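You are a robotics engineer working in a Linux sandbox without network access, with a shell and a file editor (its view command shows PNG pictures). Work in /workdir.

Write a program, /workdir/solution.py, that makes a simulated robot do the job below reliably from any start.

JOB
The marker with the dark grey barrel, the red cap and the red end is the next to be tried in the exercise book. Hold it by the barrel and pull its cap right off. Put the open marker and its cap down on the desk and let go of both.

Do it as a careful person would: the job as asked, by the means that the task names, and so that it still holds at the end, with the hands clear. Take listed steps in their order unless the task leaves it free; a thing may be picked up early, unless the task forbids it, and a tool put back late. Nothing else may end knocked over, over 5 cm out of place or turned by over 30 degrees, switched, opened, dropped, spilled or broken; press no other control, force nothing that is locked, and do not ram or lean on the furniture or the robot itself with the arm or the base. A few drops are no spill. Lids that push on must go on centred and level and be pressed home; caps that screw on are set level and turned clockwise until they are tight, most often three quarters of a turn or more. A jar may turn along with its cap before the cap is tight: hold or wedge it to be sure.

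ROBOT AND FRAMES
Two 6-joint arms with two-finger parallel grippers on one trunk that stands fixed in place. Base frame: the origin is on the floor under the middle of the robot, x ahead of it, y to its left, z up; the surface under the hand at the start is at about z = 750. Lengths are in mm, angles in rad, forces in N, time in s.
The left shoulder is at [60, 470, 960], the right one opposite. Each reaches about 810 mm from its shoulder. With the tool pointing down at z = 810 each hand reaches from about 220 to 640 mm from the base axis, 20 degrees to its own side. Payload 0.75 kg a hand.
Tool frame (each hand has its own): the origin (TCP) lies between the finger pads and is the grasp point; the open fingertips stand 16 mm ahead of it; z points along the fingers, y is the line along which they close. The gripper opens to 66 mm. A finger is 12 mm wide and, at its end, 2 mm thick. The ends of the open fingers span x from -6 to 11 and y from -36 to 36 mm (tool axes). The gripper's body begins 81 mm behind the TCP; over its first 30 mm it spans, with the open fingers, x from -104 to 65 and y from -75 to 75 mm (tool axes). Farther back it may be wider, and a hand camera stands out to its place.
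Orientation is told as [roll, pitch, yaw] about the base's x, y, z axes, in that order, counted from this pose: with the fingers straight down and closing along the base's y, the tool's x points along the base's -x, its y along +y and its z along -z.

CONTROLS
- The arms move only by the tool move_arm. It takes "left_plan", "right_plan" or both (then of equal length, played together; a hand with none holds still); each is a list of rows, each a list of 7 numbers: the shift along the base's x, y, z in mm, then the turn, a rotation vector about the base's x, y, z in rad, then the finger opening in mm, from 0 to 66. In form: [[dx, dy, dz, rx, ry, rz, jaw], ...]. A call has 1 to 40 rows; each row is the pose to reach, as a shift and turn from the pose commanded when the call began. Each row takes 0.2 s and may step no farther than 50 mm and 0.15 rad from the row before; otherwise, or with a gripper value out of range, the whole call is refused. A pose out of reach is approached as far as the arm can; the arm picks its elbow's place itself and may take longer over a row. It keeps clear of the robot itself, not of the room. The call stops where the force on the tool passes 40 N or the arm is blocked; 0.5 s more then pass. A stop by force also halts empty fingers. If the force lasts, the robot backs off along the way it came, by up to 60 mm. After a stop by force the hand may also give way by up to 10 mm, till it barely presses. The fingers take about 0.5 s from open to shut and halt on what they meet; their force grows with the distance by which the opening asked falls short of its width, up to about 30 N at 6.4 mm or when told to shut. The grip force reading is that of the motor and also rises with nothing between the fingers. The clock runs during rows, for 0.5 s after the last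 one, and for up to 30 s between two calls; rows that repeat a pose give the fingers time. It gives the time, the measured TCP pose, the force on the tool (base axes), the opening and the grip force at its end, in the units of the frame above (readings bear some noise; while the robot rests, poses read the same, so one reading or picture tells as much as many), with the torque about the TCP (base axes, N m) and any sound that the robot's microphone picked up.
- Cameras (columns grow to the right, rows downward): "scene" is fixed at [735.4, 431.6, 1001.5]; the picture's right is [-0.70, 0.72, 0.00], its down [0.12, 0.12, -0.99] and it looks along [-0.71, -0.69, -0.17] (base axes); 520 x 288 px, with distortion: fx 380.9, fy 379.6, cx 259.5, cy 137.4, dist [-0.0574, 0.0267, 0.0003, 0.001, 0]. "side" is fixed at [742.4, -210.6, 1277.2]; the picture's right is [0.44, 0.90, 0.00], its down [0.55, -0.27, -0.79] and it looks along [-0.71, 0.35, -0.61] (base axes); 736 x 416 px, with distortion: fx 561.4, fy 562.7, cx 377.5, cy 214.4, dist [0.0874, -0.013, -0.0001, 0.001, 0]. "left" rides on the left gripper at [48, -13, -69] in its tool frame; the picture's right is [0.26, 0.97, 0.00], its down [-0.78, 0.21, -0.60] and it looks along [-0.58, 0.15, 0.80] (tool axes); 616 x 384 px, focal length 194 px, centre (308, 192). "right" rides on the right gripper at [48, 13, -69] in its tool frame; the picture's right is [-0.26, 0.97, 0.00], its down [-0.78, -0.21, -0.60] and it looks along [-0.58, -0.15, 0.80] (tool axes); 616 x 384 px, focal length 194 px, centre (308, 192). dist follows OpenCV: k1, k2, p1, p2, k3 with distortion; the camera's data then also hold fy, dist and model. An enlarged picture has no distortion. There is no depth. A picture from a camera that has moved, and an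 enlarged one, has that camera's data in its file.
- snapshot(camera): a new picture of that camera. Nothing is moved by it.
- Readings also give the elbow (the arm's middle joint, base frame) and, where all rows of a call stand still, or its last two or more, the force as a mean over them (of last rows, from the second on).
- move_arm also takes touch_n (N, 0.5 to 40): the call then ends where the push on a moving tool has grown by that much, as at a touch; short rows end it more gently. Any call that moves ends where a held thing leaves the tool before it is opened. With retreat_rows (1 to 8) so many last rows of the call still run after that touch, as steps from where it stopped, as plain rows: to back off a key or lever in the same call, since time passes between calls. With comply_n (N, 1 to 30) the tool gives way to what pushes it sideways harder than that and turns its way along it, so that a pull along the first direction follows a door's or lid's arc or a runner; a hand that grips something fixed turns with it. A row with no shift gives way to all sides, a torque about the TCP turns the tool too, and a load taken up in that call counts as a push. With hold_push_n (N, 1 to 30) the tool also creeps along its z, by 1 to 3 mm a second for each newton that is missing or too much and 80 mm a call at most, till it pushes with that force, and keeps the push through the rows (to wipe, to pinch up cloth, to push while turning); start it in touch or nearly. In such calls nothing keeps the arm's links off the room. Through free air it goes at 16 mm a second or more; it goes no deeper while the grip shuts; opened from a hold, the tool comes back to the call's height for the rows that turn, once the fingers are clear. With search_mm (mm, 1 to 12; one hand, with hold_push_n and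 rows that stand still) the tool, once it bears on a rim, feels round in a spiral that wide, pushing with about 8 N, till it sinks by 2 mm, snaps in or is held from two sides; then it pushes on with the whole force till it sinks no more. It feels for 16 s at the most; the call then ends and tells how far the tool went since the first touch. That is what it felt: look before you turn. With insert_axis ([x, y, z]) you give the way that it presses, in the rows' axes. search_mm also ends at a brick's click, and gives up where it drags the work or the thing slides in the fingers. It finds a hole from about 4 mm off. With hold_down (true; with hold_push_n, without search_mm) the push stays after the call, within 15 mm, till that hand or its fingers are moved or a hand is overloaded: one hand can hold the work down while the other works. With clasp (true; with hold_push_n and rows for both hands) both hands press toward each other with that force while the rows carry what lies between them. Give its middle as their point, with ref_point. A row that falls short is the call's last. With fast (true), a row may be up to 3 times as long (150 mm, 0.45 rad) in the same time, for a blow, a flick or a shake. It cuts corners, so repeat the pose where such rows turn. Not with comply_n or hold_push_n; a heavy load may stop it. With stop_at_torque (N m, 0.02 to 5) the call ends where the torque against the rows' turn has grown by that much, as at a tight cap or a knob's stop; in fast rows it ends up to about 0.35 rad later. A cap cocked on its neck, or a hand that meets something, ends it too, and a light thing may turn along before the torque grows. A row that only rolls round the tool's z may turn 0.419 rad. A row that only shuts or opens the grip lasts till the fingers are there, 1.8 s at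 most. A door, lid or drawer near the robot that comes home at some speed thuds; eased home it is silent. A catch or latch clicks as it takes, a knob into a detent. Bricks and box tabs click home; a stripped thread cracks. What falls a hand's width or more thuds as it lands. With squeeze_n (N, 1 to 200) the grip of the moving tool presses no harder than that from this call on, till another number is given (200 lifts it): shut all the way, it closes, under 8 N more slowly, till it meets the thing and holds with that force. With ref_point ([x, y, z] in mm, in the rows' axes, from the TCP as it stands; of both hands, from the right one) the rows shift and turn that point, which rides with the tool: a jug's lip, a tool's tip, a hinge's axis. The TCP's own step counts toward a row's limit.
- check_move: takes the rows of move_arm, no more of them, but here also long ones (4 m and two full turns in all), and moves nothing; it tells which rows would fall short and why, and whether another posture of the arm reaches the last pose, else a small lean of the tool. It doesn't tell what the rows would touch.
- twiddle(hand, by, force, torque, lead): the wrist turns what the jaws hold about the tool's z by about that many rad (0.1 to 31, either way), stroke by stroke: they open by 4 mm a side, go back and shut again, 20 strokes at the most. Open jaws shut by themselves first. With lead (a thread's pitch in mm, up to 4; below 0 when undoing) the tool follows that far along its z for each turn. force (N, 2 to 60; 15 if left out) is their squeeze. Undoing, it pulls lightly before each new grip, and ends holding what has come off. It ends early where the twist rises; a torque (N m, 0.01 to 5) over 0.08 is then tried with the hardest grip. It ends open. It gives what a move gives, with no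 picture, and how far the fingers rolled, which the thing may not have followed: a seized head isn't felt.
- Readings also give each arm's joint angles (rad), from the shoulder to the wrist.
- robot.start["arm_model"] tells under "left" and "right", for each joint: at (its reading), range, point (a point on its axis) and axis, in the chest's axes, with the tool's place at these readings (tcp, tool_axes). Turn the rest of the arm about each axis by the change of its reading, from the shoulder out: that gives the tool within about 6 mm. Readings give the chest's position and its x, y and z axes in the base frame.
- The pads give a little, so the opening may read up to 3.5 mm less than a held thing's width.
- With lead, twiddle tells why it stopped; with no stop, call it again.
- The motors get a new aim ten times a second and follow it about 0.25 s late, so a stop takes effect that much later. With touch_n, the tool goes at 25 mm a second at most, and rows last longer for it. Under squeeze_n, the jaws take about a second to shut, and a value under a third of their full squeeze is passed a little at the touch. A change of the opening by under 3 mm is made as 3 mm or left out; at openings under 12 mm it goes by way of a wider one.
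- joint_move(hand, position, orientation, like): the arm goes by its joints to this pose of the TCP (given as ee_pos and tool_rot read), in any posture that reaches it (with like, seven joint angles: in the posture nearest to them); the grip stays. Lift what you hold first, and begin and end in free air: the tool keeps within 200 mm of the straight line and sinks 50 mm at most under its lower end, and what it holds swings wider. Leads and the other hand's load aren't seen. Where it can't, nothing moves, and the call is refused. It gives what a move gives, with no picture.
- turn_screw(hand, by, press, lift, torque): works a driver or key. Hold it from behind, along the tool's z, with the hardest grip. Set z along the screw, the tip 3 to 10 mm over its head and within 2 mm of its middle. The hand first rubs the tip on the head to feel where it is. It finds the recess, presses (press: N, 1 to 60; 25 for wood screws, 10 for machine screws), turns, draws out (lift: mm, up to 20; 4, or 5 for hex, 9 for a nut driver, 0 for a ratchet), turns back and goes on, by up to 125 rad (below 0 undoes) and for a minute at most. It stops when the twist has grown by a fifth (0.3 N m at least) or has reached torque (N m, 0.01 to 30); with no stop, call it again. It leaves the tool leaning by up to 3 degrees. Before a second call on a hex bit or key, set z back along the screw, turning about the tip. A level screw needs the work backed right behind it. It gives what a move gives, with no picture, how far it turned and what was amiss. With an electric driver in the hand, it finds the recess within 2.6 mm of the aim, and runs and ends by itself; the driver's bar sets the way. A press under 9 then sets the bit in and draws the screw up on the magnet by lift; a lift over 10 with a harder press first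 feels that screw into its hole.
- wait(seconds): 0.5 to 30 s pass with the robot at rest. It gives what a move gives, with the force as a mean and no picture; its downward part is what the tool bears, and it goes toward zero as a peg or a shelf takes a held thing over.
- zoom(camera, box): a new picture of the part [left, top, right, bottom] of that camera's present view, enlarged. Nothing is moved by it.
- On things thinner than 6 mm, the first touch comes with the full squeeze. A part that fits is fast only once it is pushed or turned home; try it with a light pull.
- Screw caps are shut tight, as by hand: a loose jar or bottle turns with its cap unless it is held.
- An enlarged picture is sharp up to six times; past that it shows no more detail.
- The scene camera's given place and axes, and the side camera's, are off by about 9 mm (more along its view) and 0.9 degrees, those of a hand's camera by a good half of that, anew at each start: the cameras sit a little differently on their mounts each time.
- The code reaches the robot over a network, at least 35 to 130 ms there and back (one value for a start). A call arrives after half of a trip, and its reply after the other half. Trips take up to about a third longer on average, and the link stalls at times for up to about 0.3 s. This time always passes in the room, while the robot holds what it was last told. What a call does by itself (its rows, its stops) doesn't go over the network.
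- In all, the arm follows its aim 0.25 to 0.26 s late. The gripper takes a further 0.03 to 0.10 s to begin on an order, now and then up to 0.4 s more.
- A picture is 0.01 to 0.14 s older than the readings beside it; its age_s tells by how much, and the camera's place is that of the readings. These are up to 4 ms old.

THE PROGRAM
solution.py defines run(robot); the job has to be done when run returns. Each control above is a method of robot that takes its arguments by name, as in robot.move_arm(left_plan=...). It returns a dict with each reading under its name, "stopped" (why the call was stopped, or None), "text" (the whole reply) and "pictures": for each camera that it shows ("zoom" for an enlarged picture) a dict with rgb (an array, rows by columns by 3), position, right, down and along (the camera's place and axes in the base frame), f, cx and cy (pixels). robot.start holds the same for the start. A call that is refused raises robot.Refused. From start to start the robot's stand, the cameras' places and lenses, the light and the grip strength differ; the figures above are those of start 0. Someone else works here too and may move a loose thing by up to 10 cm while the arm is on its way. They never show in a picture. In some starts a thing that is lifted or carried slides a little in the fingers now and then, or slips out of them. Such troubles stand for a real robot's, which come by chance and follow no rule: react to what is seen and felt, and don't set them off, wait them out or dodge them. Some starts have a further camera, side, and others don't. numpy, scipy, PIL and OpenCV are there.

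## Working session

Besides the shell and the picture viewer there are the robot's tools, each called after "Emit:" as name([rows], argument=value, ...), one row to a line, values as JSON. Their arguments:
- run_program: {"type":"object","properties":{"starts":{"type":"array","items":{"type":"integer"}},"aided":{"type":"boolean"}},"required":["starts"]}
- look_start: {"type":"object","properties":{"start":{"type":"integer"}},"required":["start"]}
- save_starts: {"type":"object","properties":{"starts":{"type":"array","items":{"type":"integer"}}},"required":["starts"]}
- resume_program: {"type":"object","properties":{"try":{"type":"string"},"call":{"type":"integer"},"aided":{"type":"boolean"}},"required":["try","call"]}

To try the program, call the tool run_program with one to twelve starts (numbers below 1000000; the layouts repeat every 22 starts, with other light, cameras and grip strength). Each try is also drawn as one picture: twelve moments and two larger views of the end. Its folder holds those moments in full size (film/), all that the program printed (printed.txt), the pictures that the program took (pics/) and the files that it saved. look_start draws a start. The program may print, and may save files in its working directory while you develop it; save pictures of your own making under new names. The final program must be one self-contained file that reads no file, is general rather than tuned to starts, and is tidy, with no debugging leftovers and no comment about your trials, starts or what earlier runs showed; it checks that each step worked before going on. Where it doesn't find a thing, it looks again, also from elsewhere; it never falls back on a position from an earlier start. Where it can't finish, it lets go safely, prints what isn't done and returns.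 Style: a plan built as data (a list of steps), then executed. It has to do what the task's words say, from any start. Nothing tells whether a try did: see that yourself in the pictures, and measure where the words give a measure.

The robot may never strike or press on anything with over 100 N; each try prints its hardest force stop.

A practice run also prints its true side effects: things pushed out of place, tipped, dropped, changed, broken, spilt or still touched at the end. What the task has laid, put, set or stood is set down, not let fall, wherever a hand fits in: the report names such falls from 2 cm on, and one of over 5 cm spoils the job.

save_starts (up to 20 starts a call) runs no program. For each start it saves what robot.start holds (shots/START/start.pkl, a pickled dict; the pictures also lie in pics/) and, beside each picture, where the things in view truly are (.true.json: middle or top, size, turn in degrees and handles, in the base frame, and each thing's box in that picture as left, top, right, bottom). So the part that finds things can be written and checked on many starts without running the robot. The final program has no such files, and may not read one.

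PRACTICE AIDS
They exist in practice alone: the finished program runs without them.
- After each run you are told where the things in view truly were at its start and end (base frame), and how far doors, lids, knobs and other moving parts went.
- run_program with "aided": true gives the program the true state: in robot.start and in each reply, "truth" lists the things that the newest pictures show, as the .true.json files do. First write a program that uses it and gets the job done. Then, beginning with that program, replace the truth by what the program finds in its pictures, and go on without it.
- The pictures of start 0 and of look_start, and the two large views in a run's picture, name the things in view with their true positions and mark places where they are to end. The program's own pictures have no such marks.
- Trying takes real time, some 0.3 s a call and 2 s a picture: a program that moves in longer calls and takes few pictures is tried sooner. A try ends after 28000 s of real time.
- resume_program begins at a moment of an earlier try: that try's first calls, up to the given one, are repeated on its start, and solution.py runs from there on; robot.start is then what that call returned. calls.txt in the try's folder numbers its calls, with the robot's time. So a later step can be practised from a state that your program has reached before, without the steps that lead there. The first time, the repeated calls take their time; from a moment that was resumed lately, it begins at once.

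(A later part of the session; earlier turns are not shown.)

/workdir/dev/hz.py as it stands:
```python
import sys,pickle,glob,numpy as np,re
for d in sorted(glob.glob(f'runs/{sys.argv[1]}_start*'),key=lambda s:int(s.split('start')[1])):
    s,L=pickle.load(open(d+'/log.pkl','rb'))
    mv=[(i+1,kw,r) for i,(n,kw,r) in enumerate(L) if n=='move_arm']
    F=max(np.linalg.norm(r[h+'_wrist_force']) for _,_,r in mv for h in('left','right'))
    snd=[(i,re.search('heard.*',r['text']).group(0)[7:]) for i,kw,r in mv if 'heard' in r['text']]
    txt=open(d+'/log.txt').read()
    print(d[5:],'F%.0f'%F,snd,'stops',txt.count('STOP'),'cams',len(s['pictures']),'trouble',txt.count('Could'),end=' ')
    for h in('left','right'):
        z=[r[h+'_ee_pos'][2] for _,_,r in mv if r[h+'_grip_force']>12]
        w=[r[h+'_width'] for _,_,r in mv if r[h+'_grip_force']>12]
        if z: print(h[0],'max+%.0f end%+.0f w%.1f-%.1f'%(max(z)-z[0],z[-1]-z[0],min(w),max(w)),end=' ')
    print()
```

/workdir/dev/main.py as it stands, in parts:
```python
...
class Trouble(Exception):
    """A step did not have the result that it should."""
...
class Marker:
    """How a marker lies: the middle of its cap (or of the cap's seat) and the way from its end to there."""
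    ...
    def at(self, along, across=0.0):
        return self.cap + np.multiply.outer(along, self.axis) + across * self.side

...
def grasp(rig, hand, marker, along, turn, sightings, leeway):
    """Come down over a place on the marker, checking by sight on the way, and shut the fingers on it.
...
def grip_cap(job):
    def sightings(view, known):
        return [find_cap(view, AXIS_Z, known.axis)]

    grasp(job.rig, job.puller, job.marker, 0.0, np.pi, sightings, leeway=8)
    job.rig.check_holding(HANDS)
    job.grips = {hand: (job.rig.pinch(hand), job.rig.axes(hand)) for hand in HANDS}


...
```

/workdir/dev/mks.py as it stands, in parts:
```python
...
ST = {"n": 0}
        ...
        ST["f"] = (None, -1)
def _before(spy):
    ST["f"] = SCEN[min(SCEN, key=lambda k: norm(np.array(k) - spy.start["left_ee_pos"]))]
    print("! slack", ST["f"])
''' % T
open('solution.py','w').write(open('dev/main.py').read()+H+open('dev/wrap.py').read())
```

Emit:
run_program(starts=[19,18,24,22,21], aided=true)

```text
start 19: the program ran to its end; ended at 56 s after 68 calls; force stops 0; side effects: none; picture: runs/021_start19/film.png
truly, at the start (base frame, mm): red permanent marker middle [338.0, 33.0, 758.0], turned -90.0 degrees; red permanent marker cap middle [345.0, 88.0, 759.0], turned -89.0 degrees; scale tare key middle [473.0, 335.0, 766.0], slid to -0.0 (shut 0.0, open 2.0); exercise book's left page middle [539.0, 99.0, 754.0], its own corners [[427.0, 154.0, 753.0], [444.0, 17.0, 752.0], [652.0, 44.0, 752.0], [635.0, 180.0, 756.0]], 100% lying open; exercise book cover middle [540.0, 97.0, 752.0], turned to 0.0 degrees (shut 180.0, open 0.0); exercise book's right page middle [557.0, -40.0, 754.0], its own corners [[444.0, 16.0, 752.0], [461.0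, -121.0, 754.0], [670.0, -95.0, 753.0], [652.0, 42.0, 752.0]], 100% lying open; exercise book middle [557.0, -41.0, 752.0], turned -83.0 degrees; desk scale middle [556.0, 380.0, 759.0], turned -98.0 degrees; scale power key middle [488.0, 446.0, 766.0], slid to -0.0 (shut 0.0, open 2.0); black gel pen cap middle [723.0, 293.0, 756.0], turned -61.0 degrees; game controller middle [662.0, -237.0, 768.0], turned -90.0 degrees; clear gel pen cap middle [733.0, 311.0, 756.0], turned 101.0 degrees
truly, at the end (base frame, mm): red permanent marker middle [358.0, -5.0, 757.0], turned 82.0 degrees; red permanent marker cap middle [359.0, 99.0, 758.0], turned 179.0 degrees; exercise book's left page middle [539.0, 99.0, 754.0], its own corners [[427.0, 154.0, 753.0], [444.0, 17.0, 752.0], [652.0, 44.0, 752.0], [635.0, 180.0, 756.0]], 100% lying open; exercise book cover middle [540.0, 97.0, 752.0], turned to 0.0 degrees (shut 180.0, open 0.0); exercise book's right page middle [557.0, -40.0, 754.0], its own corners [[444.0, 16.0, 752.0], [461.0, -121.0, 754.0], [670.0, -95.0, 753.0], [652.0, 42.0, 752.0]], 100% lying open; exercise book middle [557.0, -41.0, 752.0], turned -83.0 degrees; desk scale middle [556.0, 380.0, 759.0], turned -98.0 degrees; scale power key middle [488.0, 446.0, 766.0], slid to -0.0 (shut 0.0, open 2.0); black gel pen cap middle [723.0, 293.0, 756.0], turned -61.0 degrees; game controller middle [662.0, -237.0, 768.0], turned -90.0 degrees; thumb stick middle [706.0, -224.0, 793.0], turned to 0.0 degrees (shut 0.0, open 20.0); blue big-tank marker middle [748.0, -32.0, 759.0], turned -76.0 degrees; clear gel pen cap middle [733.0, 311.0, 756.0], turned 101.0 degrees; sky blue art marker cap middle [779.0, 80.0, 758.0], turned -105.0 degrees; blue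 refillable marker cap middle [766.0, 1.0, 770.0], turned -130.0 degrees; navy felt pen middle [762.0, -9.0, 755.0], turned -169.0 degrees
truly, parts that move: scale tare key slides from 0 (shut) to 2 (open) mm: -0 at the start, -0 to -0 on the way, -0 at the end; exercise book cover turns from 180 (shut) to 0 (open) degrees: 0 at the start, 0 to 0 on the way, 0 at the end; scale power key slides from 0 (shut) to 2 (open) mm: -0 at the start, -0 to -0 on the way, -0 at the end; thumb stick turns from 0 (shut) to 20 (open) degrees: 0 at the start, 0 to 0 on the way, 0 at the end
! slack ('left', 0)
Could not draw the cap clear: the left hand does not hold its part.
Done: the open marker and its cap lie on the desk.

start 18: the program ran to its end; ended at 52 s after 68 calls; force stops 0; side effects: none; picture: runs/021_start18/film.png
truly, at the start (base frame, mm): red permanent marker middle [338.0, 33.0, 758.0], turned -90.0 degrees; scale tare key middle [473.0, 335.0, 766.0], slid to -0.0 (shut 0.0, open 2.0); red permanent marker cap middle [345.0, 88.0, 759.0], turned -89.0 degrees; exercise book's left page middle [539.0, 99.0, 754.0], its own corners [[427.0, 154.0, 753.0], [444.0, 17.0, 752.0], [652.0, 44.0, 752.0], [635.0, 180.0, 756.0]], 100% lying open; exercise book cover middle [540.0, 97.0, 752.0], turned to 0.0 degrees (shut 180.0, open 0.0); desk scale middle [556.0, 380.0, 759.0], turned -98.0 degrees; scale power key middle [488.0, 446.0, 766.0], slid to -0.0 (shut 0.0, open 2.0); exercise book's right page middle [557.0, -40.0, 754.0], its own corners [[444.0, 15.0, 752.0], [461.0, -121.0, 754.0], [670.0, -95.0, 753.0], [652.0, 42.0, 752.0]], 100% lying open; exercise book middle [557.0, -41.0, 752.0], turned -83.0 degrees; black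 gel pen cap middle [723.0, 292.0, 756.0], turned -61.0 degrees; clear gel pen cap middle [733.0, 311.0, 756.0], turned 101.0 degrees; game controller middle [662.0, -237.0, 768.0], turned -90.0 degrees; clear gel pen middle [772.0, 345.0, 755.0], turned -157.0 degrees; black gel pen cap middle [783.0, 261.0, 756.0], turned 34.0 degrees; black gel pen cap middle [783.0, 273.0, 756.0], turned 34.0 degrees; pink felt pen cap middle [761.0, 82.0, 755.0], turned 2.0 degrees
truly, at the end (base frame, mm): red permanent marker middle [346.0, -2.0, 757.0], turned 83.0 degrees; red permanent marker cap middle [374.0, 117.0, 757.0], turned -8.0 degrees; exercise book's left page middle [539.0, 99.0, 754.0], its own corners [[427.0, 154.0, 753.0], [444.0, 17.0, 752.0], [652.0, 44.0, 752.0], [635.0, 180.0, 756.0]], 100% lying open; exercise book cover middle [540.0, 97.0, 752.0], turned to 0.0 degrees (shut 180.0, open 0.0); exercise book's right page middle [557.0, -40.0, 754.0], its own corners [[444.0, 15.0, 752.0], [461.0, -121.0, 754.0], [670.0, -95.0, 753.0], [652.0, 42.0, 752.0]], 100% lying open; exercise book middle [557.0, -41.0, 752.0], turned -83.0 degrees; desk scale middle [556.0, 380.0, 759.0], turned -98.0 degrees; scale power key middle [488.0, 446.0, 766.0], slid to -0.0 (shut 0.0, open 2.0); controller back button middle [678.0, -237.0, 786.0], slid to -0.0 (shut 0.0, open 2.0); controller pairing button middle [690.0, -222.0, 786.0], slid to -0.0 (shut 0.0, open 2.0); game controller middle [662.0, -237.0, 768.0], turned -90.0 degrees; blue big-tank marker cap middle [738.0, 20.0, 760.0], turned -76.0 degrees; thumb stick middle [706.0, -224.0, 793.0], turned to 0.0 degrees (shut 0.0, open 20.0); black gel pen cap middle [723.0, 292.0, 756.0], turned -61.0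 degrees; blue big-tank marker middle [748.0, -32.0, 759.0], turned -76.0 degrees; navy felt pen cap middle [753.0, 47.0, 755.0], turned -166.0 degrees
truly, parts that move: scale tare key slides from 0 (shut) to 2 (open) mm: -0 at the start, -0 to -0 on the way, -0 at the end; exercise book cover turns from 180 (shut) to 0 (open) degrees: 0 at the start, 0 to 0 on the way, 0 at the end; scale power key slides from 0 (shut) to 2 (open) mm: -0 at the start, -0 to -0 on the way, -0 at the end; controller back button slides from 0 (shut) to 2 (open) mm: -0 at the start, -0 to -0 on the way, -0 at the end; controller pairing button slides from 0 (shut) to 2 (open) mm: -0 at the start, -0 to -0 on the way, -0 at the end; thumb stick turns from 0 (shut) to 20 (open) degrees: 0 at the start, 0 to 0 on the way, 0 at the end
! slack ('left', 0)
Could not draw the cap clear: the left hand does not hold its part.
Done: the open marker and its cap lie on the desk.

start 24: the program ran to its end; ended at 59 s after 81 calls; force stops 0; side effects: none; picture: runs/021_start24/film.png
truly, at the start (base frame, mm): red permanent marker middle [338.0, 33.0, 758.0], turned -90.0 degrees; red permanent marker cap middle [345.0, 88.0, 759.0], turned -89.0 degrees; exercise book's right page middle [557.0, -40.0, 754.0], its own corners [[444.0, 15.0, 752.0], [461.0, -121.0, 754.0], [670.0, -95.0, 753.0], [652.0, 42.0, 752.0]], 100% lying open; exercise book middle [557.0, -41.0, 752.0], turned -83.0 degrees; scale tare key middle [473.0, 335.0, 766.0], slid to -0.0 (shut 0.0, open 2.0); exercise book's left page middle [539.0, 99.0, 754.0], its own corners [[427.0, 154.0, 753.0], [444.0, 17.0, 752.0], [652.0, 44.0, 752.0], [635.0, 180.0, 756.0]], 100% lying open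; exercise book cover middle [540.0, 97.0, 752.0], turned to 0.0 degrees (shut 180.0, open 0.0); game controller middle [662.0, -237.0, 768.0], turned -90.0 degrees; thumb stick middle [706.0, -224.0, 793.0], turned to 0.0 degrees (shut 0.0, open 20.0); desk scale middle [556.0, 380.0, 759.0], turned -98.0 degrees; charging pad middle [450.0, -485.0, 754.0], turned -90.0 degrees; scale power key middle [488.0, 446.0, 766.0], slid to -0.0 (shut 0.0, open 2.0); charging pad lead middle [550.0, -529.0, 752.0]; blue big-tank marker middle [748.0, -32.0, 759.0], turned -76.0 degrees
truly, at the end (base frame, mm): red permanent marker middle [343.0, 3.0, 758.0], turned -5.0 degrees; red permanent marker cap middle [333.0, 125.0, 758.0], turned 173.0 degrees; exercise book's left page middle [539.0, 99.0, 754.0], its own corners [[427.0, 154.0, 753.0], [444.0, 17.0, 752.0], [652.0, 44.0, 752.0], [635.0, 180.0, 756.0]], 100% lying open; exercise book cover middle [540.0, 97.0, 752.0], turned to 0.0 degrees (shut 180.0, open 0.0); exercise book's right page middle [557.0, -40.0, 754.0], its own corners [[444.0, 15.0, 752.0], [461.0, -121.0, 754.0], [670.0, -95.0, 753.0], [652.0, 42.0, 752.0]], 100% lying open; exercise book middle [557.0, -41.0, 752.0], turned -83.0 degrees; scale tare key middle [473.0, 335.0, 766.0], slid to -0.0 (shut 0.0, open 2.0); desk scale middle [556.0, 380.0, 759.0], turned -98.0 degrees; scale power key middle [488.0, 446.0, 766.0], slid to -0.0 (shut 0.0, open 2.0); blue big-tank marker cap middle [738.0, 20.0, 760.0], turned -76.0 degrees; game controller middle [662.0, -237.0, 768.0], turned -90.0 degrees; black gel pen cap middle [723.0, 292.0, 756.0], turned -61.0 degrees; navy felt pen cap middle [753.0, 47.0, 755.0], turned -166.0 degrees;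 pink felt pen cap middle [761.0, 82.0, 755.0], turned 2.0 degrees; blue big-tank marker middle [748.0, -32.0, 759.0], turned -76.0 degrees; clear gel pen cap middle [733.0, 311.0, 756.0], turned 101.0 degrees
truly, parts that move: scale tare key slides from 0 (shut) to 2 (open) mm: -0 at the start, -0 to -0 on the way, -0 at the end; exercise book cover turns from 180 (shut) to 0 (open) degrees: 0 at the start, 0 to 0 on the way, 0 at the end; thumb stick turns from 0 (shut) to 20 (open) degrees: 0 at the start, 0 to 0 on the way, 0 at the end; scale power key slides from 0 (shut) to 2 (open) mm: -0 at the start, -0 to -0 on the way, -0 at the end
! slack ('right', 0)
Done: the open marker and its cap lie on the desk.

start 22: the program ran to its end; ended at 60 s after 81 calls; force stops 0; side effects: none; picture: runs/021_start22/film.png
truly, at the start (base frame, mm): red permanent marker middle [388.0, 33.0, 758.0], turned -90.0 degrees; red permanent marker cap middle [395.0, 88.0, 759.0], turned -89.0 degrees; exercise book's left page middle [589.0, 99.0, 754.0], its own corners [[477.0, 154.0, 753.0], [494.0, 17.0, 752.0], [702.0, 44.0, 752.0], [685.0, 180.0, 756.0]], 100% lying open; scale tare key middle [523.0, 335.0, 766.0], slid to -0.0 (shut 0.0, open 2.0); exercise book cover middle [590.0, 97.0, 752.0], turned to 0.0 degrees (shut 180.0, open 0.0); exercise book's right page middle [607.0, -40.0, 754.0], its own corners [[494.0, 15.0, 752.0], [511.0, -121.0, 754.0], [720.0, -95.0, 753.0], [702.0, 42.0, 752.0]], 100% lying open; exercise book middle [607.0, -41.0, 752.0], turned -83.0 degrees
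truly, at the end (base frame, mm): red permanent marker middle [382.0, 15.0, 758.0], turned -3.0 degrees; red permanent marker cap middle [417.0, 126.0, 758.0], turned 172.0 degrees; exercise book's left page middle [589.0, 99.0, 754.0], its own corners [[477.0, 154.0, 753.0], [494.0, 17.0, 752.0], [702.0, 44.0, 752.0], [685.0, 180.0, 756.0]], 100% lying open; exercise book cover middle [590.0, 97.0, 752.0], turned to 0.0 degrees (shut 180.0, open 0.0); exercise book's right page middle [607.0, -40.0, 754.0], its own corners [[494.0, 15.0, 752.0], [511.0, -121.0, 754.0], [720.0, -95.0, 753.0], [702.0, 42.0, 752.0]], 100% lying open; exercise book middle [607.0, -41.0, 752.0], turned -83.0 degrees; scale tare key middle [523.0, 335.0, 766.0], slid to -0.0 (shut 0.0, open 2.0); desk scale middle [606.0, 380.0, 759.0], turned -98.0 degrees; scale power key middle [538.0, 446.0, 766.0], slid to -0.0 (shut 0.0, open 2.0); controller back button middle [728.0, -237.0, 786.0], slid to -0.0 (shut 0.0, open 2.0); controller pairing button middle [740.0, -222.0, 786.0], slid to -0.0 (shut 0.0, open 2.0); game controller middle [712.0, -237.0, 768.0], turned -90.0 degrees; thumb stick middle [756.0, -224.0, 793.0], turned to 0.0 degrees (shut 0.0, open 20.0)
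truly, parts that move: scale tare key slides from 0 (shut) to 2 (open) mm: -0 at the start, -0 to -0 on the way, -0 at the end; exercise book cover turns from 180 (shut) to 0 (open) degrees: 0 at the start, 0 to 0 on the way, 0 at the end; controller back button slides from 0 (shut) to 2 (open) mm: -0 at the start, -0 to -0 on the way, -0 at the end; controller pairing button slides from 0 (shut) to 2 (open) mm: -0 at the start, -0 to -0 on the way, -0 at the end; scale power key slides from 0 (shut) to 2 (open) mm: -0 at the start, -0 to -0 on the way, -0 at the end; thumb stick turns from 0 (shut) to 20 (open) degrees: 0 at the start, 0 to 0 on the way, 0 at the end
! slack ('right', 0)
Could not draw the cap clear: the right hand does not hold its part.
Done: the open marker and its cap lie on the desk.

start 21: the program ran to its end; ended at 109 s after 146 calls; force stops 0; side effects: none; picture: runs/021_start21/film.png
truly, at the start (base frame, mm): red permanent marker middle [338.0, 33.0, 758.0], turned -90.0 degrees; red permanent marker cap middle [345.0, 88.0, 759.0], turned -89.0 degrees; exercise book's left page middle [539.0, 99.0, 754.0], its own corners [[427.0, 154.0, 753.0], [444.0, 17.0, 752.0], [652.0, 44.0, 752.0], [635.0, 180.0, 756.0]], 100% lying open; exercise book's right page middle [557.0, -40.0, 754.0], its own corners [[444.0, 15.0, 752.0], [461.0, -121.0, 754.0], [670.0, -95.0, 753.0], [652.0, 42.0, 752.0]], 100% lying open; exercise book cover middle [540.0, 97.0, 752.0], turned to 0.0 degrees (shut 180.0, open 0.0); exercise book middle [557.0, -41.0, 752.0], turned -83.0 degrees; scale tare key middle [473.0, 335.0, 766.0], slid to -0.0 (shut 0.0, open 2.0); desk scale middle [556.0, 380.0, 759.0], turned -98.0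 degrees; game controller middle [662.0, -237.0, 768.0], turned -90.0 degrees; scale power key middle [488.0, 446.0, 766.0], slid to -0.0 (shut 0.0, open 2.0); thumb stick middle [706.0, -224.0, 793.0], turned to 0.0 degrees (shut 0.0, open 20.0); blue big-tank marker middle [748.0, -32.0, 759.0], turned -76.0 degrees; black gel pen cap middle [723.0, 292.0, 756.0], turned -61.0 degrees; blue big-tank marker cap middle [738.0, 20.0, 760.0], turned -76.0 degrees; charging pad middle [450.0, -485.0, 754.0], turned -90.0 degrees; clear gel pen cap middle [733.0, 311.0, 756.0], turned 101.0 degrees
truly, at the end (base frame, mm): red permanent marker middle [336.0, 0.0, 758.0], turned -8.0 degrees; red permanent marker cap middle [350.0, 160.0, 758.0], turned -92.0 degrees; scale tare key middle [473.0, 335.0, 766.0], slid to -0.0 (shut 0.0, open 2.0); exercise book's left page middle [539.0, 99.0, 754.0], its own corners [[427.0, 154.0, 753.0], [444.0, 17.0, 752.0], [652.0, 44.0, 752.0], [635.0, 180.0, 756.0]], 100% lying open; exercise book cover middle [540.0, 97.0, 752.0], turned to 0.0 degrees (shut 180.0, open 0.0); exercise book's right page middle [557.0, -40.0, 754.0], its own corners [[444.0, 15.0, 752.0], [461.0, -121.0, 754.0], [670.0, -95.0, 753.0], [652.0, 42.0, 752.0]], 100% lying open; exercise book middle [557.0, -41.0, 752.0], turned -83.0 degrees; desk scale middle [556.0, 380.0, 759.0], turned -98.0 degrees; scale power key middle [488.0, 446.0, 766.0], slid to -0.0 (shut 0.0, open 2.0); game controller middle [662.0, -237.0, 768.0], turned -90.0 degrees; thumb stick middle [706.0, -224.0, 793.0], turned to 0.0 degrees (shut 0.0, open 20.0); blue big-tank marker middle [748.0, -32.0, 759.0], turned -76.0 degrees
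truly, parts that move: exercise book cover turns from 180 (shut) to 0 (open) degrees: 0 at the start, 0 to 0 on the way, 0 at the end; scale tare key slides from 0 (shut) to 2 (open) mm: -0 at the start, -0 to -0 on the way, -0 at the end; scale power key slides from 0 (shut) to 2 (open) mm: -0 at the start, -0 to -0 on the way, -0 at the end; thumb stick turns from 0 (shut) to 20 (open) degrees: 0 at the start, 0 to 0 on the way, 0 at the end
! slack ('left', 0)
Could not draw the cap clear: the left hand does not hold its part.
Done: the open marker and its cap lie on the desk.
```

```bash
cd /workdir && python dev/hz.py 021; grep -n "snapshot.*right\|Could" runs/021_start21/log.txt | cut -c1-120 | sed -n 5,14p; echo; sed -n '/## draw the cap/,/## raise/p' runs/021_start24/log.txt | cut -c1-190 | head -8; echo; tac runs/021_start21/log.txt | sed -n '/## put both/,/## lift the/p' | tac | cut -c1-190
```

```text
021_start18 F24 [(47, 'pop')] stops 0 cams 4 trouble 1 l max+16 end+16 w3.4-14.5 r max+14 end+0 w13.4-13.4 
021_start19 F24 [(47, 'pop')] stops 0 cams 4 trouble 1 l max+20 end+16 w0.0-14.4 r max+19 end-0 w13.4-13.4 
021_start21 F24 [(54, 'pop')] stops 0 cams 4 trouble 1 l max+17 end-0 w0.0-14.6 r max+22 end+0 w13.3-13.4 
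021_start22 F29 [(61, 'pop')] stops 0 cams 4 trouble 1 l max+25 end+1 w14.3-14.3 r max+23 end+11 w0.0-13.6 
021_start24 F24 [(60, 'pop')] stops 0 cams 4 trouble 0 l max+19 end+1 w14.4-14.4 r max+16 end+10 w11.7-13.5 
27:23 snapshot {'camera': 'right'} [([338.0, 33.0, 758.0], 90), ([345.0, 88.0, 759.0], 90)]
65:Could not draw the cap clear: the left hand does not hold its part.
81:72 snapshot {'camera': 'right'} [([350.0, -7.0, 758.0], 90), ([363.0, 85.0, 758.0], 90)]
86:76 snapshot {'camera': 'right'} [([350.0, -7.0, 758.0], 90), ([363.0, 85.0, 758.0], 90)]
92:81 snapshot {'camera': 'right'} [([350.0, -7.0, 758.0], 90), ([363.0, 85.0, 758.0], 90)]
96:84 snapshot {'camera': 'right'} [([350.0, -7.0, 758.0], 90), ([363.0, 85.0, 758.0], 90)]
100:88 snapshot {'camera': 'right'} [([350.0, -7.0, 758.0], 90), ([363.0, 85.0, 758.0], 90)]
111:99 snapshot {'camera': 'right'} [([350.0, -7.0, 758.0], 90), ([363.0, 85.0, 758.0], 90)]
163:144 snapshot {'camera': 'right'} [([336.0, 0.0, 758.0], 90), ([350.0, 160.0, 758.0], 90)]

## draw the cap clear
61 t43.2 |r d[0. 0. 0.] p[354.   -1.4 781. ] F[ 5  6 -2] w15.3/0
62 t44.8 |l d[ 2.6 21.2  5. ] p[371.2 130.4 785.5] F[10 -9 -9] w14.4/33 |r d[ -2.6 -21.2   5. ] p[348.3 -23.8 777.4] F[11 17 -7] w12.0/33
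63 snapshot {'camera': 'left'} [([349.0, -2.0, 757.0], 90), ([366.0, 123.0, 774.0], 87)]
## put both parts down
64 t45.8 |l d[-11.9   1.2  -2. ] p[359.8 135.1 784.4] F[12 -9 -6] w14.4/34 |r d[-11.6   2.    1.1] p[339.1 -24.1 778.3] F[12 15 -7] w12.0/33
65 t46.6 |l d[-5.3 -2.3 -1.5] p[355.2 132.4 783.7] F[13 -8 -7] w14.4/33 |r d[-6.6  2.7  0.7] p[332.4 -22.  778.6] F[12 15 -7] w12.0/33
66 t47.3 |l d[-1.4 -0.1 -4. ] p[354.  130.9 782.9] F[ 9 -7 -3] w14.4/33 |r d[-1.1  0.9 -4. ] p[331.1 -20.3 778.1] F[11 14 -6] w12.0/33

## lift the marker
122 t89.2 |l d[0.  0.  8.4] p[364.7  91.7 770.1] F[ 2 -3 -4] w14.3/34 |r d[0.  0.  8.4] p[344.8 -35.1 763.7] F[ 6  7 -4] w13.4/33
123 t90.0 |l d[0.  0.  8.4] p[362.4  93.9 771.3] F[  6  -6 -10] w14.3/33 |r d[0.  0.  8.4] p[342.6 -37.9 764.2] F[ 8 11 -8] w13.4/33
124 t90.7 |l d[0.  0.  7.6] p[361.4  94.6 776.5] F[  1  -2 -10] w14.3/33 |r d[0.  0.  8.1] p[341.6 -39.  769.6] F[ 5  6 -9] w13.4/33
## pull the cap off
## draw the cap clear
125 t92.7 |l d[ 3.2 30.1  5. ] p[365.6 120.6 786.7] F[ 11 -11  -8] w14.3/33 |r d[ -3.2 -30.1   5. ] p[338.7 -65.  778.6] F[11 13 -7] w13.4/33
126 snapshot {'camera': 'left'} [([344.0, -38.0, 772.0], 90), ([361.0, 116.0, 775.0], 89)]
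## put both parts down
```

View /workdir/runs/021_start21/film.png

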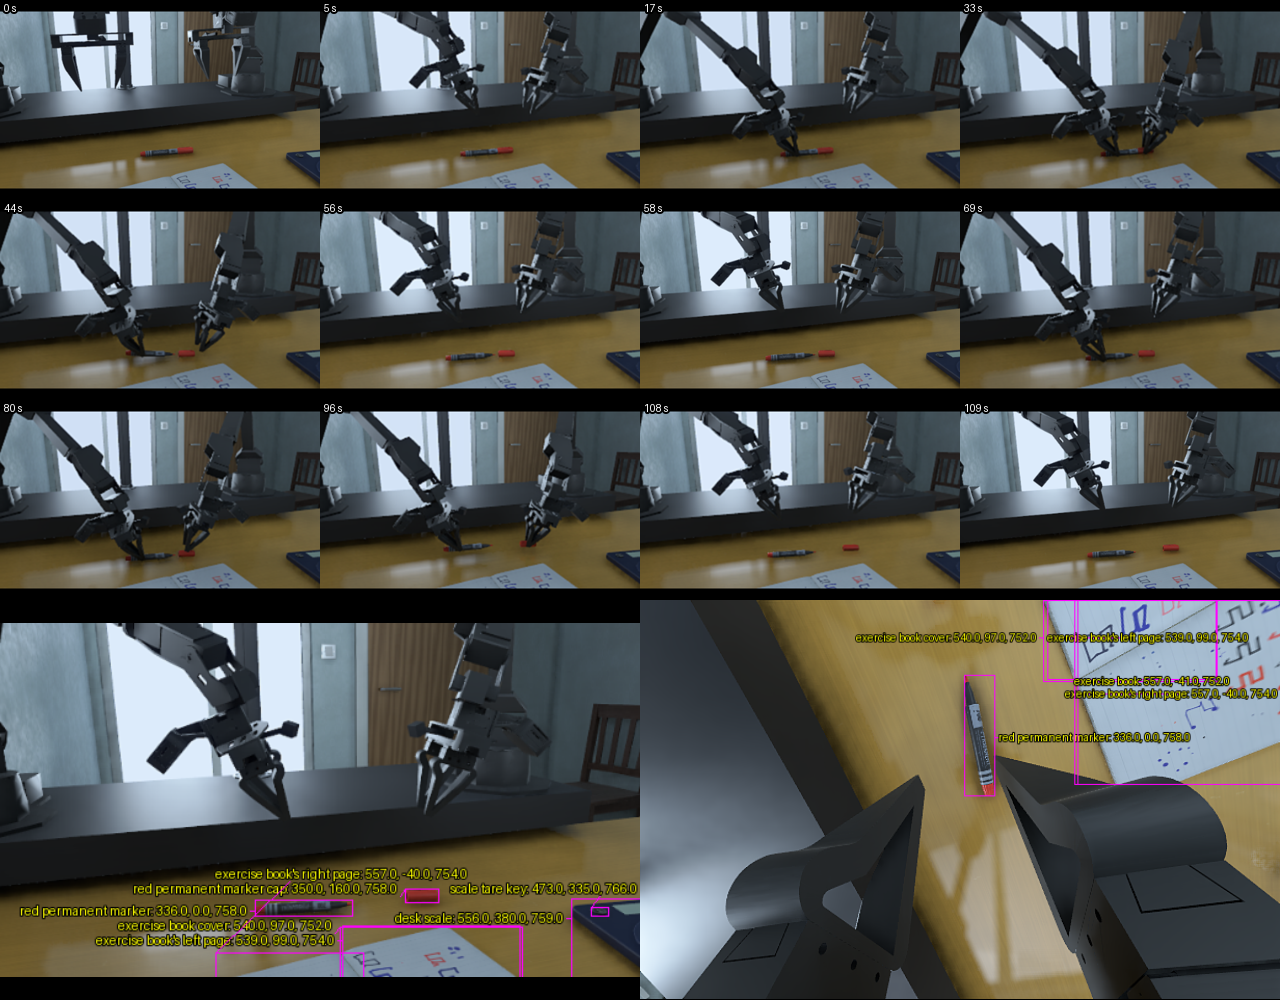

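```bash
cd /workdir && python - <<'E'
p='dev/main.py'
s=open(p).read()
s=s.replace('''    grasp(job.rig, job.puller, job.marker, 0.0, np.pi, sightings, leeway=8)
''','''    expected = Marker(job.marker.at(20.0 if job.pulled else 0.0), job.marker.axis)
    grasp(job.rig, job.puller, expected, 0.0, np.pi, sightings, leeway=8)
''')
open(p,'w').write(s)
p='dev/mks.py'
s=open(p).read()
s=s.replace('''def _before(spy):''','''    if name == "draw the cap clear" and ST["f"][1] == -2:
        ST["f"] = (None, -1)
        raise Trouble("injected")
def _before(spy):''')
open(p,'w').write(s)
E
python dev/mks.py 18:left,-2 20:left,-2 22:left,-2 23:left,-2 17:left,7
```

```text
(no output)
```

Emit:
run_program(starts=[18,20,22,23,17], aided=true)

```text
start 18: the program ran to its end; ended at 87 s after 125 calls; force stops 0; side effects: none; picture: runs/022_start18/film.png
truly, at the start (base frame, mm): red permanent marker middle [338.0, 33.0, 758.0], turned -90.0 degrees; scale tare key middle [473.0, 335.0, 766.0], slid to -0.0 (shut 0.0, open 2.0); red permanent marker cap middle [345.0, 88.0, 759.0], turned -89.0 degrees; exercise book's left page middle [539.0, 99.0, 754.0], its own corners [[427.0, 154.0, 753.0], [444.0, 17.0, 752.0], [652.0, 44.0, 752.0], [635.0, 180.0, 756.0]], 100% lying open; exercise book cover middle [540.0, 97.0, 752.0], turned to 0.0 degrees (shut 180.0, open 0.0); desk scale middle [556.0, 380.0, 759.0], turned -98.0 degrees; scale power key middle [488.0, 446.0, 766.0], slid to -0.0 (shut 0.0, open 2.0); exercise book's right page middle [557.0, -40.0, 754.0], its own corners [[444.0, 15.0, 752.0], [461.0, -121.0, 754.0], [670.0, -95.0, 753.0], [652.0, 42.0, 752.0]], 100% lying open; exercise book middle [557.0, -41.0, 752.0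], turned -83.0 degrees; black gel pen cap middle [723.0, 292.0, 756.0], turned -61.0 degrees; clear gel pen cap middle [733.0, 311.0, 756.0], turned 101.0 degrees; game controller middle [662.0, -237.0, 768.0], turned -90.0 degrees; clear gel pen middle [772.0, 345.0, 755.0], turned -157.0 degrees; black gel pen cap middle [783.0, 261.0, 756.0], turned 34.0 degrees; black gel pen cap middle [783.0, 273.0, 756.0], turned 34.0 degrees; pink felt pen cap middle [761.0, 82.0, 755.0], turned 2.0 degrees
truly, at the end (base frame, mm): red permanent marker middle [329.0, 1.0, 758.0], turned 174.0 degrees; red permanent marker cap middle [341.0, 140.0, 758.0], turned -94.0 degrees; exercise book's left page middle [539.0, 99.0, 754.0], its own corners [[427.0, 154.0, 753.0], [444.0, 17.0, 752.0], [652.0, 44.0, 752.0], [635.0, 180.0, 756.0]], 100% lying open; exercise book cover middle [540.0, 97.0, 752.0], turned to 0.0 degrees (shut 180.0, open 0.0); exercise book's right page middle [557.0, -40.0, 754.0], its own corners [[444.0, 15.0, 752.0], [461.0, -121.0, 754.0], [670.0, -95.0, 753.0], [652.0, 42.0, 752.0]], 100% lying open; exercise book middle [557.0, -41.0, 752.0], turned -83.0 degrees; scale tare key middle [473.0, 335.0, 766.0], slid to -0.0 (shut 0.0, open 2.0); desk scale middle [556.0, 380.0, 759.0], turned -98.0 degrees; scale power key middle [488.0, 446.0, 766.0], slid to -0.0 (shut 0.0, open 2.0); controller back button middle [678.0, -237.0, 786.0], slid to -0.0 (shut 0.0, open 2.0); controller pairing button middle [690.0, -222.0, 786.0], slid to -0.0 (shut 0.0, open 2.0); game controller middle [662.0, -237.0, 768.0], turned -90.0 degrees; blue big-tank marker cap middle [738.0, 20.0, 760.0], turned -76.0 degrees; black gel pen cap middle [723.0, 292.0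, 756.0], turned -61.0 degrees; thumb stick middle [706.0, -224.0, 793.0], turned to 0.0 degrees (shut 0.0, open 20.0); blue big-tank marker middle [748.0, -32.0, 759.0], turned -76.0 degrees
truly, parts that move: scale tare key slides from 0 (shut) to 2 (open) mm: -0 at the start, -0 to -0 on the way, -0 at the end; exercise book cover turns from 180 (shut) to 0 (open) degrees: 0 at the start, 0 to 0 on the way, 0 at the end; scale power key slides from 0 (shut) to 2 (open) mm: -0 at the start, -0 to -0 on the way, -0 at the end; controller back button slides from 0 (shut) to 2 (open) mm: -0 at the start, -0 to -0 on the way, -0 at the end; controller pairing button slides from 0 (shut) to 2 (open) mm: -0 at the start, -0 to -0 on the way, -0 at the end; thumb stick turns from 0 (shut) to 20 (open) degrees: 0 at the start, 0 to 0 on the way, 0 at the end
! slack ('left', -2)
Could not draw the cap clear: injected.
Done: the open marker and its cap lie on the desk.

start 20: the program ran to its end; ended at 102 s after 148 calls; force stops 0; side effects: none; picture: runs/022_start20/film.png
truly, at the start (base frame, mm): red permanent marker middle [338.0, 33.0, 758.0], turned -90.0 degrees; red permanent marker cap middle [345.0, 88.0, 759.0], turned -89.0 degrees; scale tare key middle [473.0, 335.0, 766.0], slid to -0.0 (shut 0.0, open 2.0); exercise book's left page middle [539.0, 99.0, 754.0], its own corners [[427.0, 154.0, 753.0], [444.0, 17.0, 752.0], [652.0, 44.0, 752.0], [635.0, 180.0, 756.0]], 100% lying open; exercise book cover middle [540.0, 97.0, 752.0], turned to 0.0 degrees (shut 180.0, open 0.0); exercise book's right page middle [557.0, -40.0, 754.0], its own corners [[444.0, 16.0, 752.0], [461.0, -121.0, 754.0], [670.0, -95.0, 753.0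], [652.0, 42.0, 752.0]], 100% lying open; exercise book middle [557.0, -41.0, 752.0], turned -83.0 degrees; desk scale middle [556.0, 380.0, 759.0], turned -98.0 degrees; scale power key middle [488.0, 446.0, 766.0], slid to -0.0 (shut 0.0, open 2.0); controller back button middle [678.0, -237.0, 786.0], slid to -0.0 (shut 0.0, open 2.0); controller pairing button middle [690.0, -221.0, 786.0], slid to -0.0 (shut 0.0, open 2.0); game controller middle [662.0, -237.0, 768.0], turned -90.0 degrees
truly, at the end (base frame, mm): red permanent marker middle [326.0, 2.0, 757.0], turned 82.0 degrees; red permanent marker cap middle [357.0, 151.0, 758.0], turned -86.0 degrees; exercise book's left page middle [539.0, 99.0, 754.0], its own corners [[427.0, 154.0, 753.0], [444.0, 17.0, 752.0], [652.0, 44.0, 752.0], [635.0, 180.0, 756.0]], 100% lying open; exercise book cover middle [540.0, 97.0, 752.0], turned to 0.0 degrees (shut 180.0, open 0.0); scale tare key middle [473.0, 335.0, 766.0], slid to -0.0 (shut 0.0, open 2.0); exercise book's right page middle [557.0, -40.0, 754.0], its own corners [[444.0, 16.0, 752.0], [461.0, -121.0, 754.0], [670.0, -95.0, 753.0], [652.0, 42.0, 752.0]], 100% lying open; exercise book middle [557.0, -41.0, 752.0], turned -83.0 degrees; desk scale middle [556.0, 380.0, 759.0], turned -98.0 degrees; scale power key middle [488.0, 446.0, 766.0], slid to -0.0 (shut 0.0, open 2.0); blue big-tank marker cap middle [738.0, 20.0, 760.0], turned -76.0 degrees; controller back button middle [678.0, -237.0, 786.0], slid to -0.0 (shut 0.0, open 2.0); controller pairing button middle [690.0, -221.0, 786.0], slid to -0.0 (shut 0.0, open 2.0); game controller middle [662.0, -237.0, 768.0], turned -90.0 degrees; thumb stick middle [706.0, -224.0, 793.0],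 turned to 0.0 degrees (shut 0.0, open 20.0); blue big-tank marker middle [748.0, -32.0, 759.0], turned -76.0 degrees
truly, parts that move: scale tare key slides from 0 (shut) to 2 (open) mm: -0 at the start, -0 to -0 on the way, -0 at the end; exercise book cover turns from 180 (shut) to 0 (open) degrees: 0 at the start, 0 to 0 on the way, 0 at the end; scale power key slides from 0 (shut) to 2 (open) mm: -0 at the start, -0 to -0 on the way, -0 at the end; controller back button slides from 0 (shut) to 2 (open) mm: -0 at the start, -0 to -0 on the way, -0 at the end; controller pairing button slides from 0 (shut) to 2 (open) mm: -0 at the start, -0 to -0 on the way, -0 at the end; thumb stick turns from 0 (shut) to 20 (open) degrees: 0 at the start, 0 to 0 on the way, 0 at the end
! slack ('left', -2)
Could not draw the cap clear: injected.
Done: the open marker and its cap lie on the desk.

start 22: the program ran to its end; ended at 116 s after 169 calls; force stops 0; side effects: none; picture: runs/022_start22/film.png
truly, at the start (base frame, mm): red permanent marker middle [388.0, 33.0, 758.0], turned -90.0 degrees; red permanent marker cap middle [395.0, 88.0, 759.0], turned -89.0 degrees; exercise book's left page middle [589.0, 99.0, 754.0], its own corners [[477.0, 154.0, 753.0], [494.0, 17.0, 752.0], [702.0, 44.0, 752.0], [685.0, 180.0, 756.0]], 100% lying open; scale tare key middle [523.0, 335.0, 766.0], slid to -0.0 (shut 0.0, open 2.0); exercise book cover middle [590.0, 97.0, 752.0], turned to 0.0 degrees (shut 180.0, open 0.0); exercise book's right page middle [607.0, -40.0, 754.0], its own corners [[494.0, 15.0, 752.0], [511.0, -121.0, 754.0], [720.0, -95.0, 753.0], [702.0, 42.0, 752.0]], 100% lying open; exercise book middle [607.0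, -41.0, 752.0], turned -83.0 degrees
truly, at the end (base frame, mm): red permanent marker middle [425.0, -15.0, 757.0], turned 82.0 degrees; red permanent marker cap middle [437.0, 141.0, 758.0], turned -84.0 degrees; exercise book's left page middle [589.0, 99.0, 754.0], its own corners [[477.0, 154.0, 753.0], [494.0, 17.0, 752.0], [702.0, 44.0, 752.0], [685.0, 180.0, 756.0]], 100% lying open; exercise book cover middle [590.0, 97.0, 752.0], turned to 0.0 degrees (shut 180.0, open 0.0); exercise book's right page middle [607.0, -40.0, 754.0], its own corners [[494.0, 15.0, 752.0], [511.0, -121.0, 754.0], [720.0, -95.0, 753.0], [702.0, 42.0, 752.0]], 100% lying open; exercise book middle [607.0, -41.0, 752.0], turned -83.0 degrees; scale tare key middle [523.0, 335.0, 766.0], slid to -0.0 (shut 0.0, open 2.0); desk scale middle [606.0, 380.0, 759.0], turned -98.0 degrees; scale power key middle [538.0, 446.0, 766.0], slid to -0.0 (shut 0.0, open 2.0); controller back button middle [728.0, -237.0, 786.0], slid to -0.0 (shut 0.0, open 2.0); controller pairing button middle [740.0, -222.0, 786.0], slid to -0.0 (shut 0.0, open 2.0); game controller middle [712.0, -237.0, 768.0], turned -90.0 degrees; thumb stick middle [756.0, -224.0, 793.0], turned to 0.0 degrees (shut 0.0, open 20.0)
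truly, parts that move: scale tare key slides from 0 (shut) to 2 (open) mm: -0 at the start, -0 to -0 on the way, -0 at the end; exercise book cover turns from 180 (shut) to 0 (open) degrees: 0 at the start, 0 to 0 on the way, 0 at the end; controller back button slides from 0 (shut) to 2 (open) mm: -0 at the start, -0 to -0 on the way, -0 at the end; controller pairing button slides from 0 (shut) to 2 (open) mm: -0 at the start, -0 to -0 on the way, -0 at the end; scale power key slides from 0 (shut) to 2 (open) mm: -0 at the start, -0 to -0 on the way, -0 at the end; thumb stick turns from 0 (shut) to 20 (open) degrees: 0 at the start, 0 to 0 on the way, 0 at the end
! slack ('left', -2)
Could not draw the cap clear: injected.
Could not see that both hands can work on it: the marker is no longer where it was.
Done: the open marker and its cap lie on the desk.

start 23: the program ran to its end; ended at 104 s after 134 calls; force stops 0; side effects: none; picture: runs/022_start23/film.png
truly, at the start (base frame, mm): red permanent marker middle [338.0, -17.0, 758.0], turned -90.0 degrees; red permanent marker cap middle [345.0, 38.0, 759.0], turned -89.0 degrees; exercise book's right page middle [557.0, -90.0, 754.0], its own corners [[444.0, -34.0, 752.0], [461.0, -171.0, 754.0], [670.0, -145.0, 753.0], [652.0, -8.0, 752.0]], 100% lying open; exercise book middle [557.0, -91.0, 752.0], turned -83.0 degrees; exercise book's left page middle [539.0, 49.0, 754.0], its own corners [[427.0, 104.0, 753.0], [444.0, -33.0, 752.0], [652.0, -6.0, 752.0], [635.0, 130.0, 756.0]], 100% lying open; exercise book cover middle [540.0, 47.0, 752.0], turned to 0.0 degrees (shut 180.0, open 0.0); scale tare key middle [473.0, 285.0, 766.0], slid to -0.0 (shut 0.0, open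 2.0); game controller middle [662.0, -287.0, 768.0], turned -90.0 degrees; thumb stick middle [706.0, -274.0, 793.0], turned to 0.0 degrees (shut 0.0, open 20.0); desk scale middle [556.0, 330.0, 759.0], turned -98.0 degrees; scale power key middle [488.0, 396.0, 766.0], slid to -0.0 (shut 0.0, open 2.0); charging pad middle [450.0, -535.0, 754.0], turned -90.0 degrees; blue big-tank marker middle [748.0, -82.0, 759.0], turned -76.0 degrees; blue big-tank marker cap middle [738.0, -30.0, 760.0], turned -76.0 degrees; blue refillable marker cap middle [766.0, -49.0, 770.0], turned -130.0 degrees; blue refillable marker middle [780.0, -99.0, 765.0], turned -130.0 degrees
truly, at the end (base frame, mm): red permanent marker middle [332.0, -44.0, 757.0], turned 80.0 degrees; red permanent marker cap middle [353.0, 96.0, 758.0], turned -85.0 degrees; exercise book's left page middle [539.0, 49.0, 754.0], its own corners [[427.0, 104.0, 753.0], [444.0, -33.0, 752.0], [652.0, -6.0, 752.0], [635.0, 130.0, 756.0]], 100% lying open; exercise book cover middle [540.0, 47.0, 752.0], turned to 0.0 degrees (shut 180.0, open 0.0); scale tare key middle [473.0, 285.0, 766.0], slid to -0.0 (shut 0.0, open 2.0); exercise book's right page middle [557.0, -90.0, 754.0], its own corners [[444.0, -34.0, 752.0], [461.0, -171.0, 754.0], [670.0, -145.0, 753.0], [652.0, -8.0, 752.0]], 100% lying open; exercise book middle [557.0, -91.0, 752.0], turned -83.0 degrees; desk scale middle [556.0, 330.0, 759.0], turned -98.0 degrees; scale power key middle [488.0, 396.0, 766.0], slid to -0.0 (shut 0.0, open 2.0); game controller middle [662.0, -287.0, 768.0], turned -90.0 degrees
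truly, parts that move: exercise book cover turns from 180 (shut) to 0 (open) degrees: 0 at the start, 0 to 0 on the way, 0 at the end; scale tare key slides from 0 (shut) to 2 (open) mm: -0 at the start, -0 to -0 on the way, -0 at the end; thumb stick turns from 0 (shut) to 20 (open) degrees: 0 at the start, 0 to 0 on the way, 0 at the end; scale power key slides from 0 (shut) to 2 (open) mm: -0 at the start, -0 to -0 on the way, -0 at the end
! slack ('left', -2)
Could not draw the cap clear: injected.
Done: the open marker and its cap lie on the desk.

start 17: the program ran to its end; ended at 108 s after 152 calls; force stops 0; side effects: none; picture: runs/022_start17/film.png
truly, at the start (base frame, mm): red permanent marker middle [338.0, 33.0, 758.0], turned -90.0 degrees; red permanent marker cap middle [345.0, 88.0, 759.0], turned -89.0 degrees; exercise book's left page middle [539.0, 99.0, 754.0], its own corners [[427.0, 154.0, 753.0], [444.0, 17.0, 752.0], [652.0, 44.0, 752.0], [635.0, 180.0, 756.0]], 100% lying open; exercise book cover middle [540.0, 97.0, 752.0], turned to 0.0 degrees (shut 180.0, open 0.0); scale tare key middle [473.0, 335.0, 766.0], slid to -0.0 (shut 0.0, open 2.0); exercise book's right page middle [557.0, -40.0, 754.0], its own corners [[444.0, 16.0, 752.0], [461.0, -121.0, 754.0], [670.0, -95.0, 753.0], [652.0, 42.0, 752.0]], 100% lying open; exercise book middle [557.0, -41.0, 752.0], turned -83.0 degrees; desk scale middle [556.0, 380.0, 759.0], turned -98.0 degrees; scale power key middle [488.0, 446.0, 766.0], slid to -0.0 (shut 0.0, open 2.0); game controller middle [662.0, -237.0, 768.0], turned -90.0 degrees; thumb stick middle [706.0, -224.0, 793.0], turned to 0.0 degrees (shut 0.0, open 20.0); charging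 pad middle [450.0, -485.0, 754.0], turned -90.0 degrees
truly, at the end (base frame, mm): red permanent marker middle [338.0, 1.0, 757.0], turned 81.0 degrees; red permanent marker cap middle [353.0, 123.0, 758.0], turned -86.0 degrees; exercise book's left page middle [539.0, 99.0, 754.0], its own corners [[427.0, 154.0, 753.0], [444.0, 17.0, 752.0], [652.0, 44.0, 752.0], [635.0, 180.0, 756.0]], 100% lying open; exercise book cover middle [540.0, 97.0, 752.0], turned to 0.0 degrees (shut 180.0, open 0.0); exercise book's right page middle [557.0, -40.0, 754.0], its own corners [[444.0, 16.0, 752.0], [461.0, -121.0, 754.0], [670.0, -95.0, 753.0], [652.0, 42.0, 752.0]], 100% lying open; exercise book middle [557.0, -41.0, 752.0], turned -83.0 degrees; scale tare key middle [473.0, 335.0, 766.0], slid to -0.0 (shut 0.0, open 2.0); desk scale middle [556.0, 380.0, 759.0], turned -98.0 degrees; scale power key middle [488.0, 446.0, 766.0], slid to -0.0 (shut 0.0, open 2.0); game controller middle [662.0, -237.0, 768.0], turned -90.0 degrees; blue big-tank marker cap middle [738.0, 20.0, 760.0], turned -76.0 degrees; black gel pen cap middle [723.0, 293.0, 756.0], turned -61.0 degrees; thumb stick middle [706.0, -224.0, 793.0], turned to 0.0 degrees (shut 0.0, open 20.0); navy felt pen cap middle [753.0, 47.0, 755.0], turned -166.0 degrees; pink felt pen cap middle [761.0, 83.0, 755.0], turned 2.0 degrees; blue big-tank marker middle [748.0, -32.0, 759.0], turned -76.0 degrees
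truly, parts that move: exercise book cover turns from 180 (shut) to 0 (open) degrees: 0 at the start, 0 to 0 on the way, 0 at the end; scale tare key slides from 0 (shut) to 2 (open) mm: -0 at the start, -0 to -0 on the way, -0 at the end; scale power key slides from 0 (shut) to 2 (open) mm: -0 at the start, -0 to -0 on the way, -0 at the end; thumb stick turns from 0 (shut) to 20 (open) degrees: 0 at the start, 0 to 0 on the way, 0 at the end
! slack ('left', 7)
Could not pull the cap off: the left hand does not hold its part.
Done: the open marker and its cap lie on the desk.
```

```bash
cd /workdir && python dev/hz.py 022; sed -n '/injected/,/no longer/p' runs/022_start22/log.txt | cut -c1-170 | sed -n '/## find the marker/,$p' | head -40
```

```text
022_start17 F23 [(129, 'pop')] stops 0 cams 4 trouble 1 l max+24 end+0 w0.0-14.6 r max+22 end+0 w13.5-13.5 
022_start18 F29 [(45, 'pop')] stops 0 cams 4 trouble 1 l max+18 end+1 w14.3-14.5 r max+14 end-0 w13.4-13.5 
022_start20 F28 [(59, 'pop')] stops 0 cams 4 trouble 1 l max+24 end-1 w14.0-14.8 r max+19 end+1 w13.5-13.5 
022_start22 F37 [(52, 'pop')] stops 0 cams 4 trouble 2 l max+26 end-1 w14.3-14.3 r max+24 end-1 w13.3-13.6 
022_start23 F29 [(51, 'pop')] stops 0 cams 4 trouble 1 l max+19 end+0 w14.4-14.4 r max+21 end-1 w13.3-13.7 
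## find the marker
70 snapshot {'camera': 'scene'} [([422.0, 15.0, 757.0], 90), ([432.0, 108.0, 758.0], 90)]
71 snapshot {'camera': 'right'} [([422.0, 15.0, 757.0], 90), ([432.0, 108.0, 758.0], 90)]
72 snapshot {'camera': 'left'} [([422.0, 15.0, 757.0], 90), ([432.0, 108.0, 758.0], 90)]
73 snapshot {'camera': 'side'} [([422.0, 15.0, 757.0], 90), ([432.0, 108.0, 758.0], 90)]
## bring the hands over it
74 t50.2 |l d[  6.6  20.2 -14.1] p[441.8 130.4 884.8] F[ 18 -13  -3] w40.2/0 |r d[  9.1  -5.7 -15.1] p[423.9 -12.6 890.6] F[14 16  0] w40.6/0
75 t51.0 |r d[  0.3  -4.6 -12.9] p[425.  -16.9 884.5] F[10 11  3] w40.6/0
76 snapshot {'camera': 'right'} [([422.0, 15.0, 757.0], 90), ([432.0, 108.0, 758.0], 90)]
77 snapshot {'camera': 'left'} [([422.0, 15.0, 757.0], 90), ([432.0, 108.0, 758.0], 90)]
## see that both hands can work on it
79 t53.7 |l d[-91.9 -71.5  23.6] p[352.8  61.6 908.6] F[ 15 -15  -1] w40.2/0 |r d[ -75.  -271.    23.2] p[ 353.  -286.2  911.2] F[13  7 -4] w40.6/0
81 t54.9 |l d[ 75.2 -41.6 -30.9] p[423.3  21.4 890.7] F[-17  16  -2] w40.2/0
82 t55.8 |l d[  4.7  -1.4 -13. ] p[429.2  18.5 877.7] F[-19  17   0] w40.2/0
83 snapshot {'camera': 'left'} [([422.0, 15.0, 757.0], 90), ([432.0, 108.0, 758.0], 90)]
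84 t57.1 |l d[ -5.5   9.2 -83. ] p[425.7  25.6 802.3] F[ 4 -4  5] w40.2/0
85 t57.8 |l d[-2.   2.1 -7.6] p[424.1  27.9 794.2] F[ 4 -4  6] w40.2/0
86 snapshot {'camera': 'left'} [([422.0, 15.0, 757.0], 90), ([432.0, 108.0, 758.0], 90)]
87 t58.7 |l d[-0.4 -1.  -4. ] p[423.5  28.6 788.4] F[-1  1  6] w40.2/0
88 t59.5 |l d[ 0.1 -1.5 -4. ] p[422.7  29.3 782.4] F[-8  9  5] w40.2/0
89 t60.2 |l d[ 0.6 -1.9 -4. ] p[422.7  29.5 776.2] F[-16  14   5] w40.2/0
90 t61.0 |l d[ 0.6 -2.1 -4. ] p[423.5  26.7 772.8] F[-13  13   5] w40.2/0
91 t61.8 |l d[ 0.1 -0.1 -4. ] p[423.3  26.9 769.5] F[-13  13   6] w40.2/0
92 t62.5 |l d[ 0.2 -0.3 -4. ] p[423.7  26.5 766.5] F[-15  17   7] w40.2/0
93 t63.3 |l d[-0.1  0.  -4. ] p[425.7  25.  766.5] F[ 1  2 11] w41.3/3
94 t64.0 |l d[0.  0.  6.3] p[425.6  25.  766.5] F[0 4 7] w40.9/2
95 snapshot {'camera': 'left'} [([422.0, 15.0, 757.0], 90), ([432.0, 108.0, 758.0], 90)]
Could not see that both hands can work on it: the marker is no longer where it was.
```

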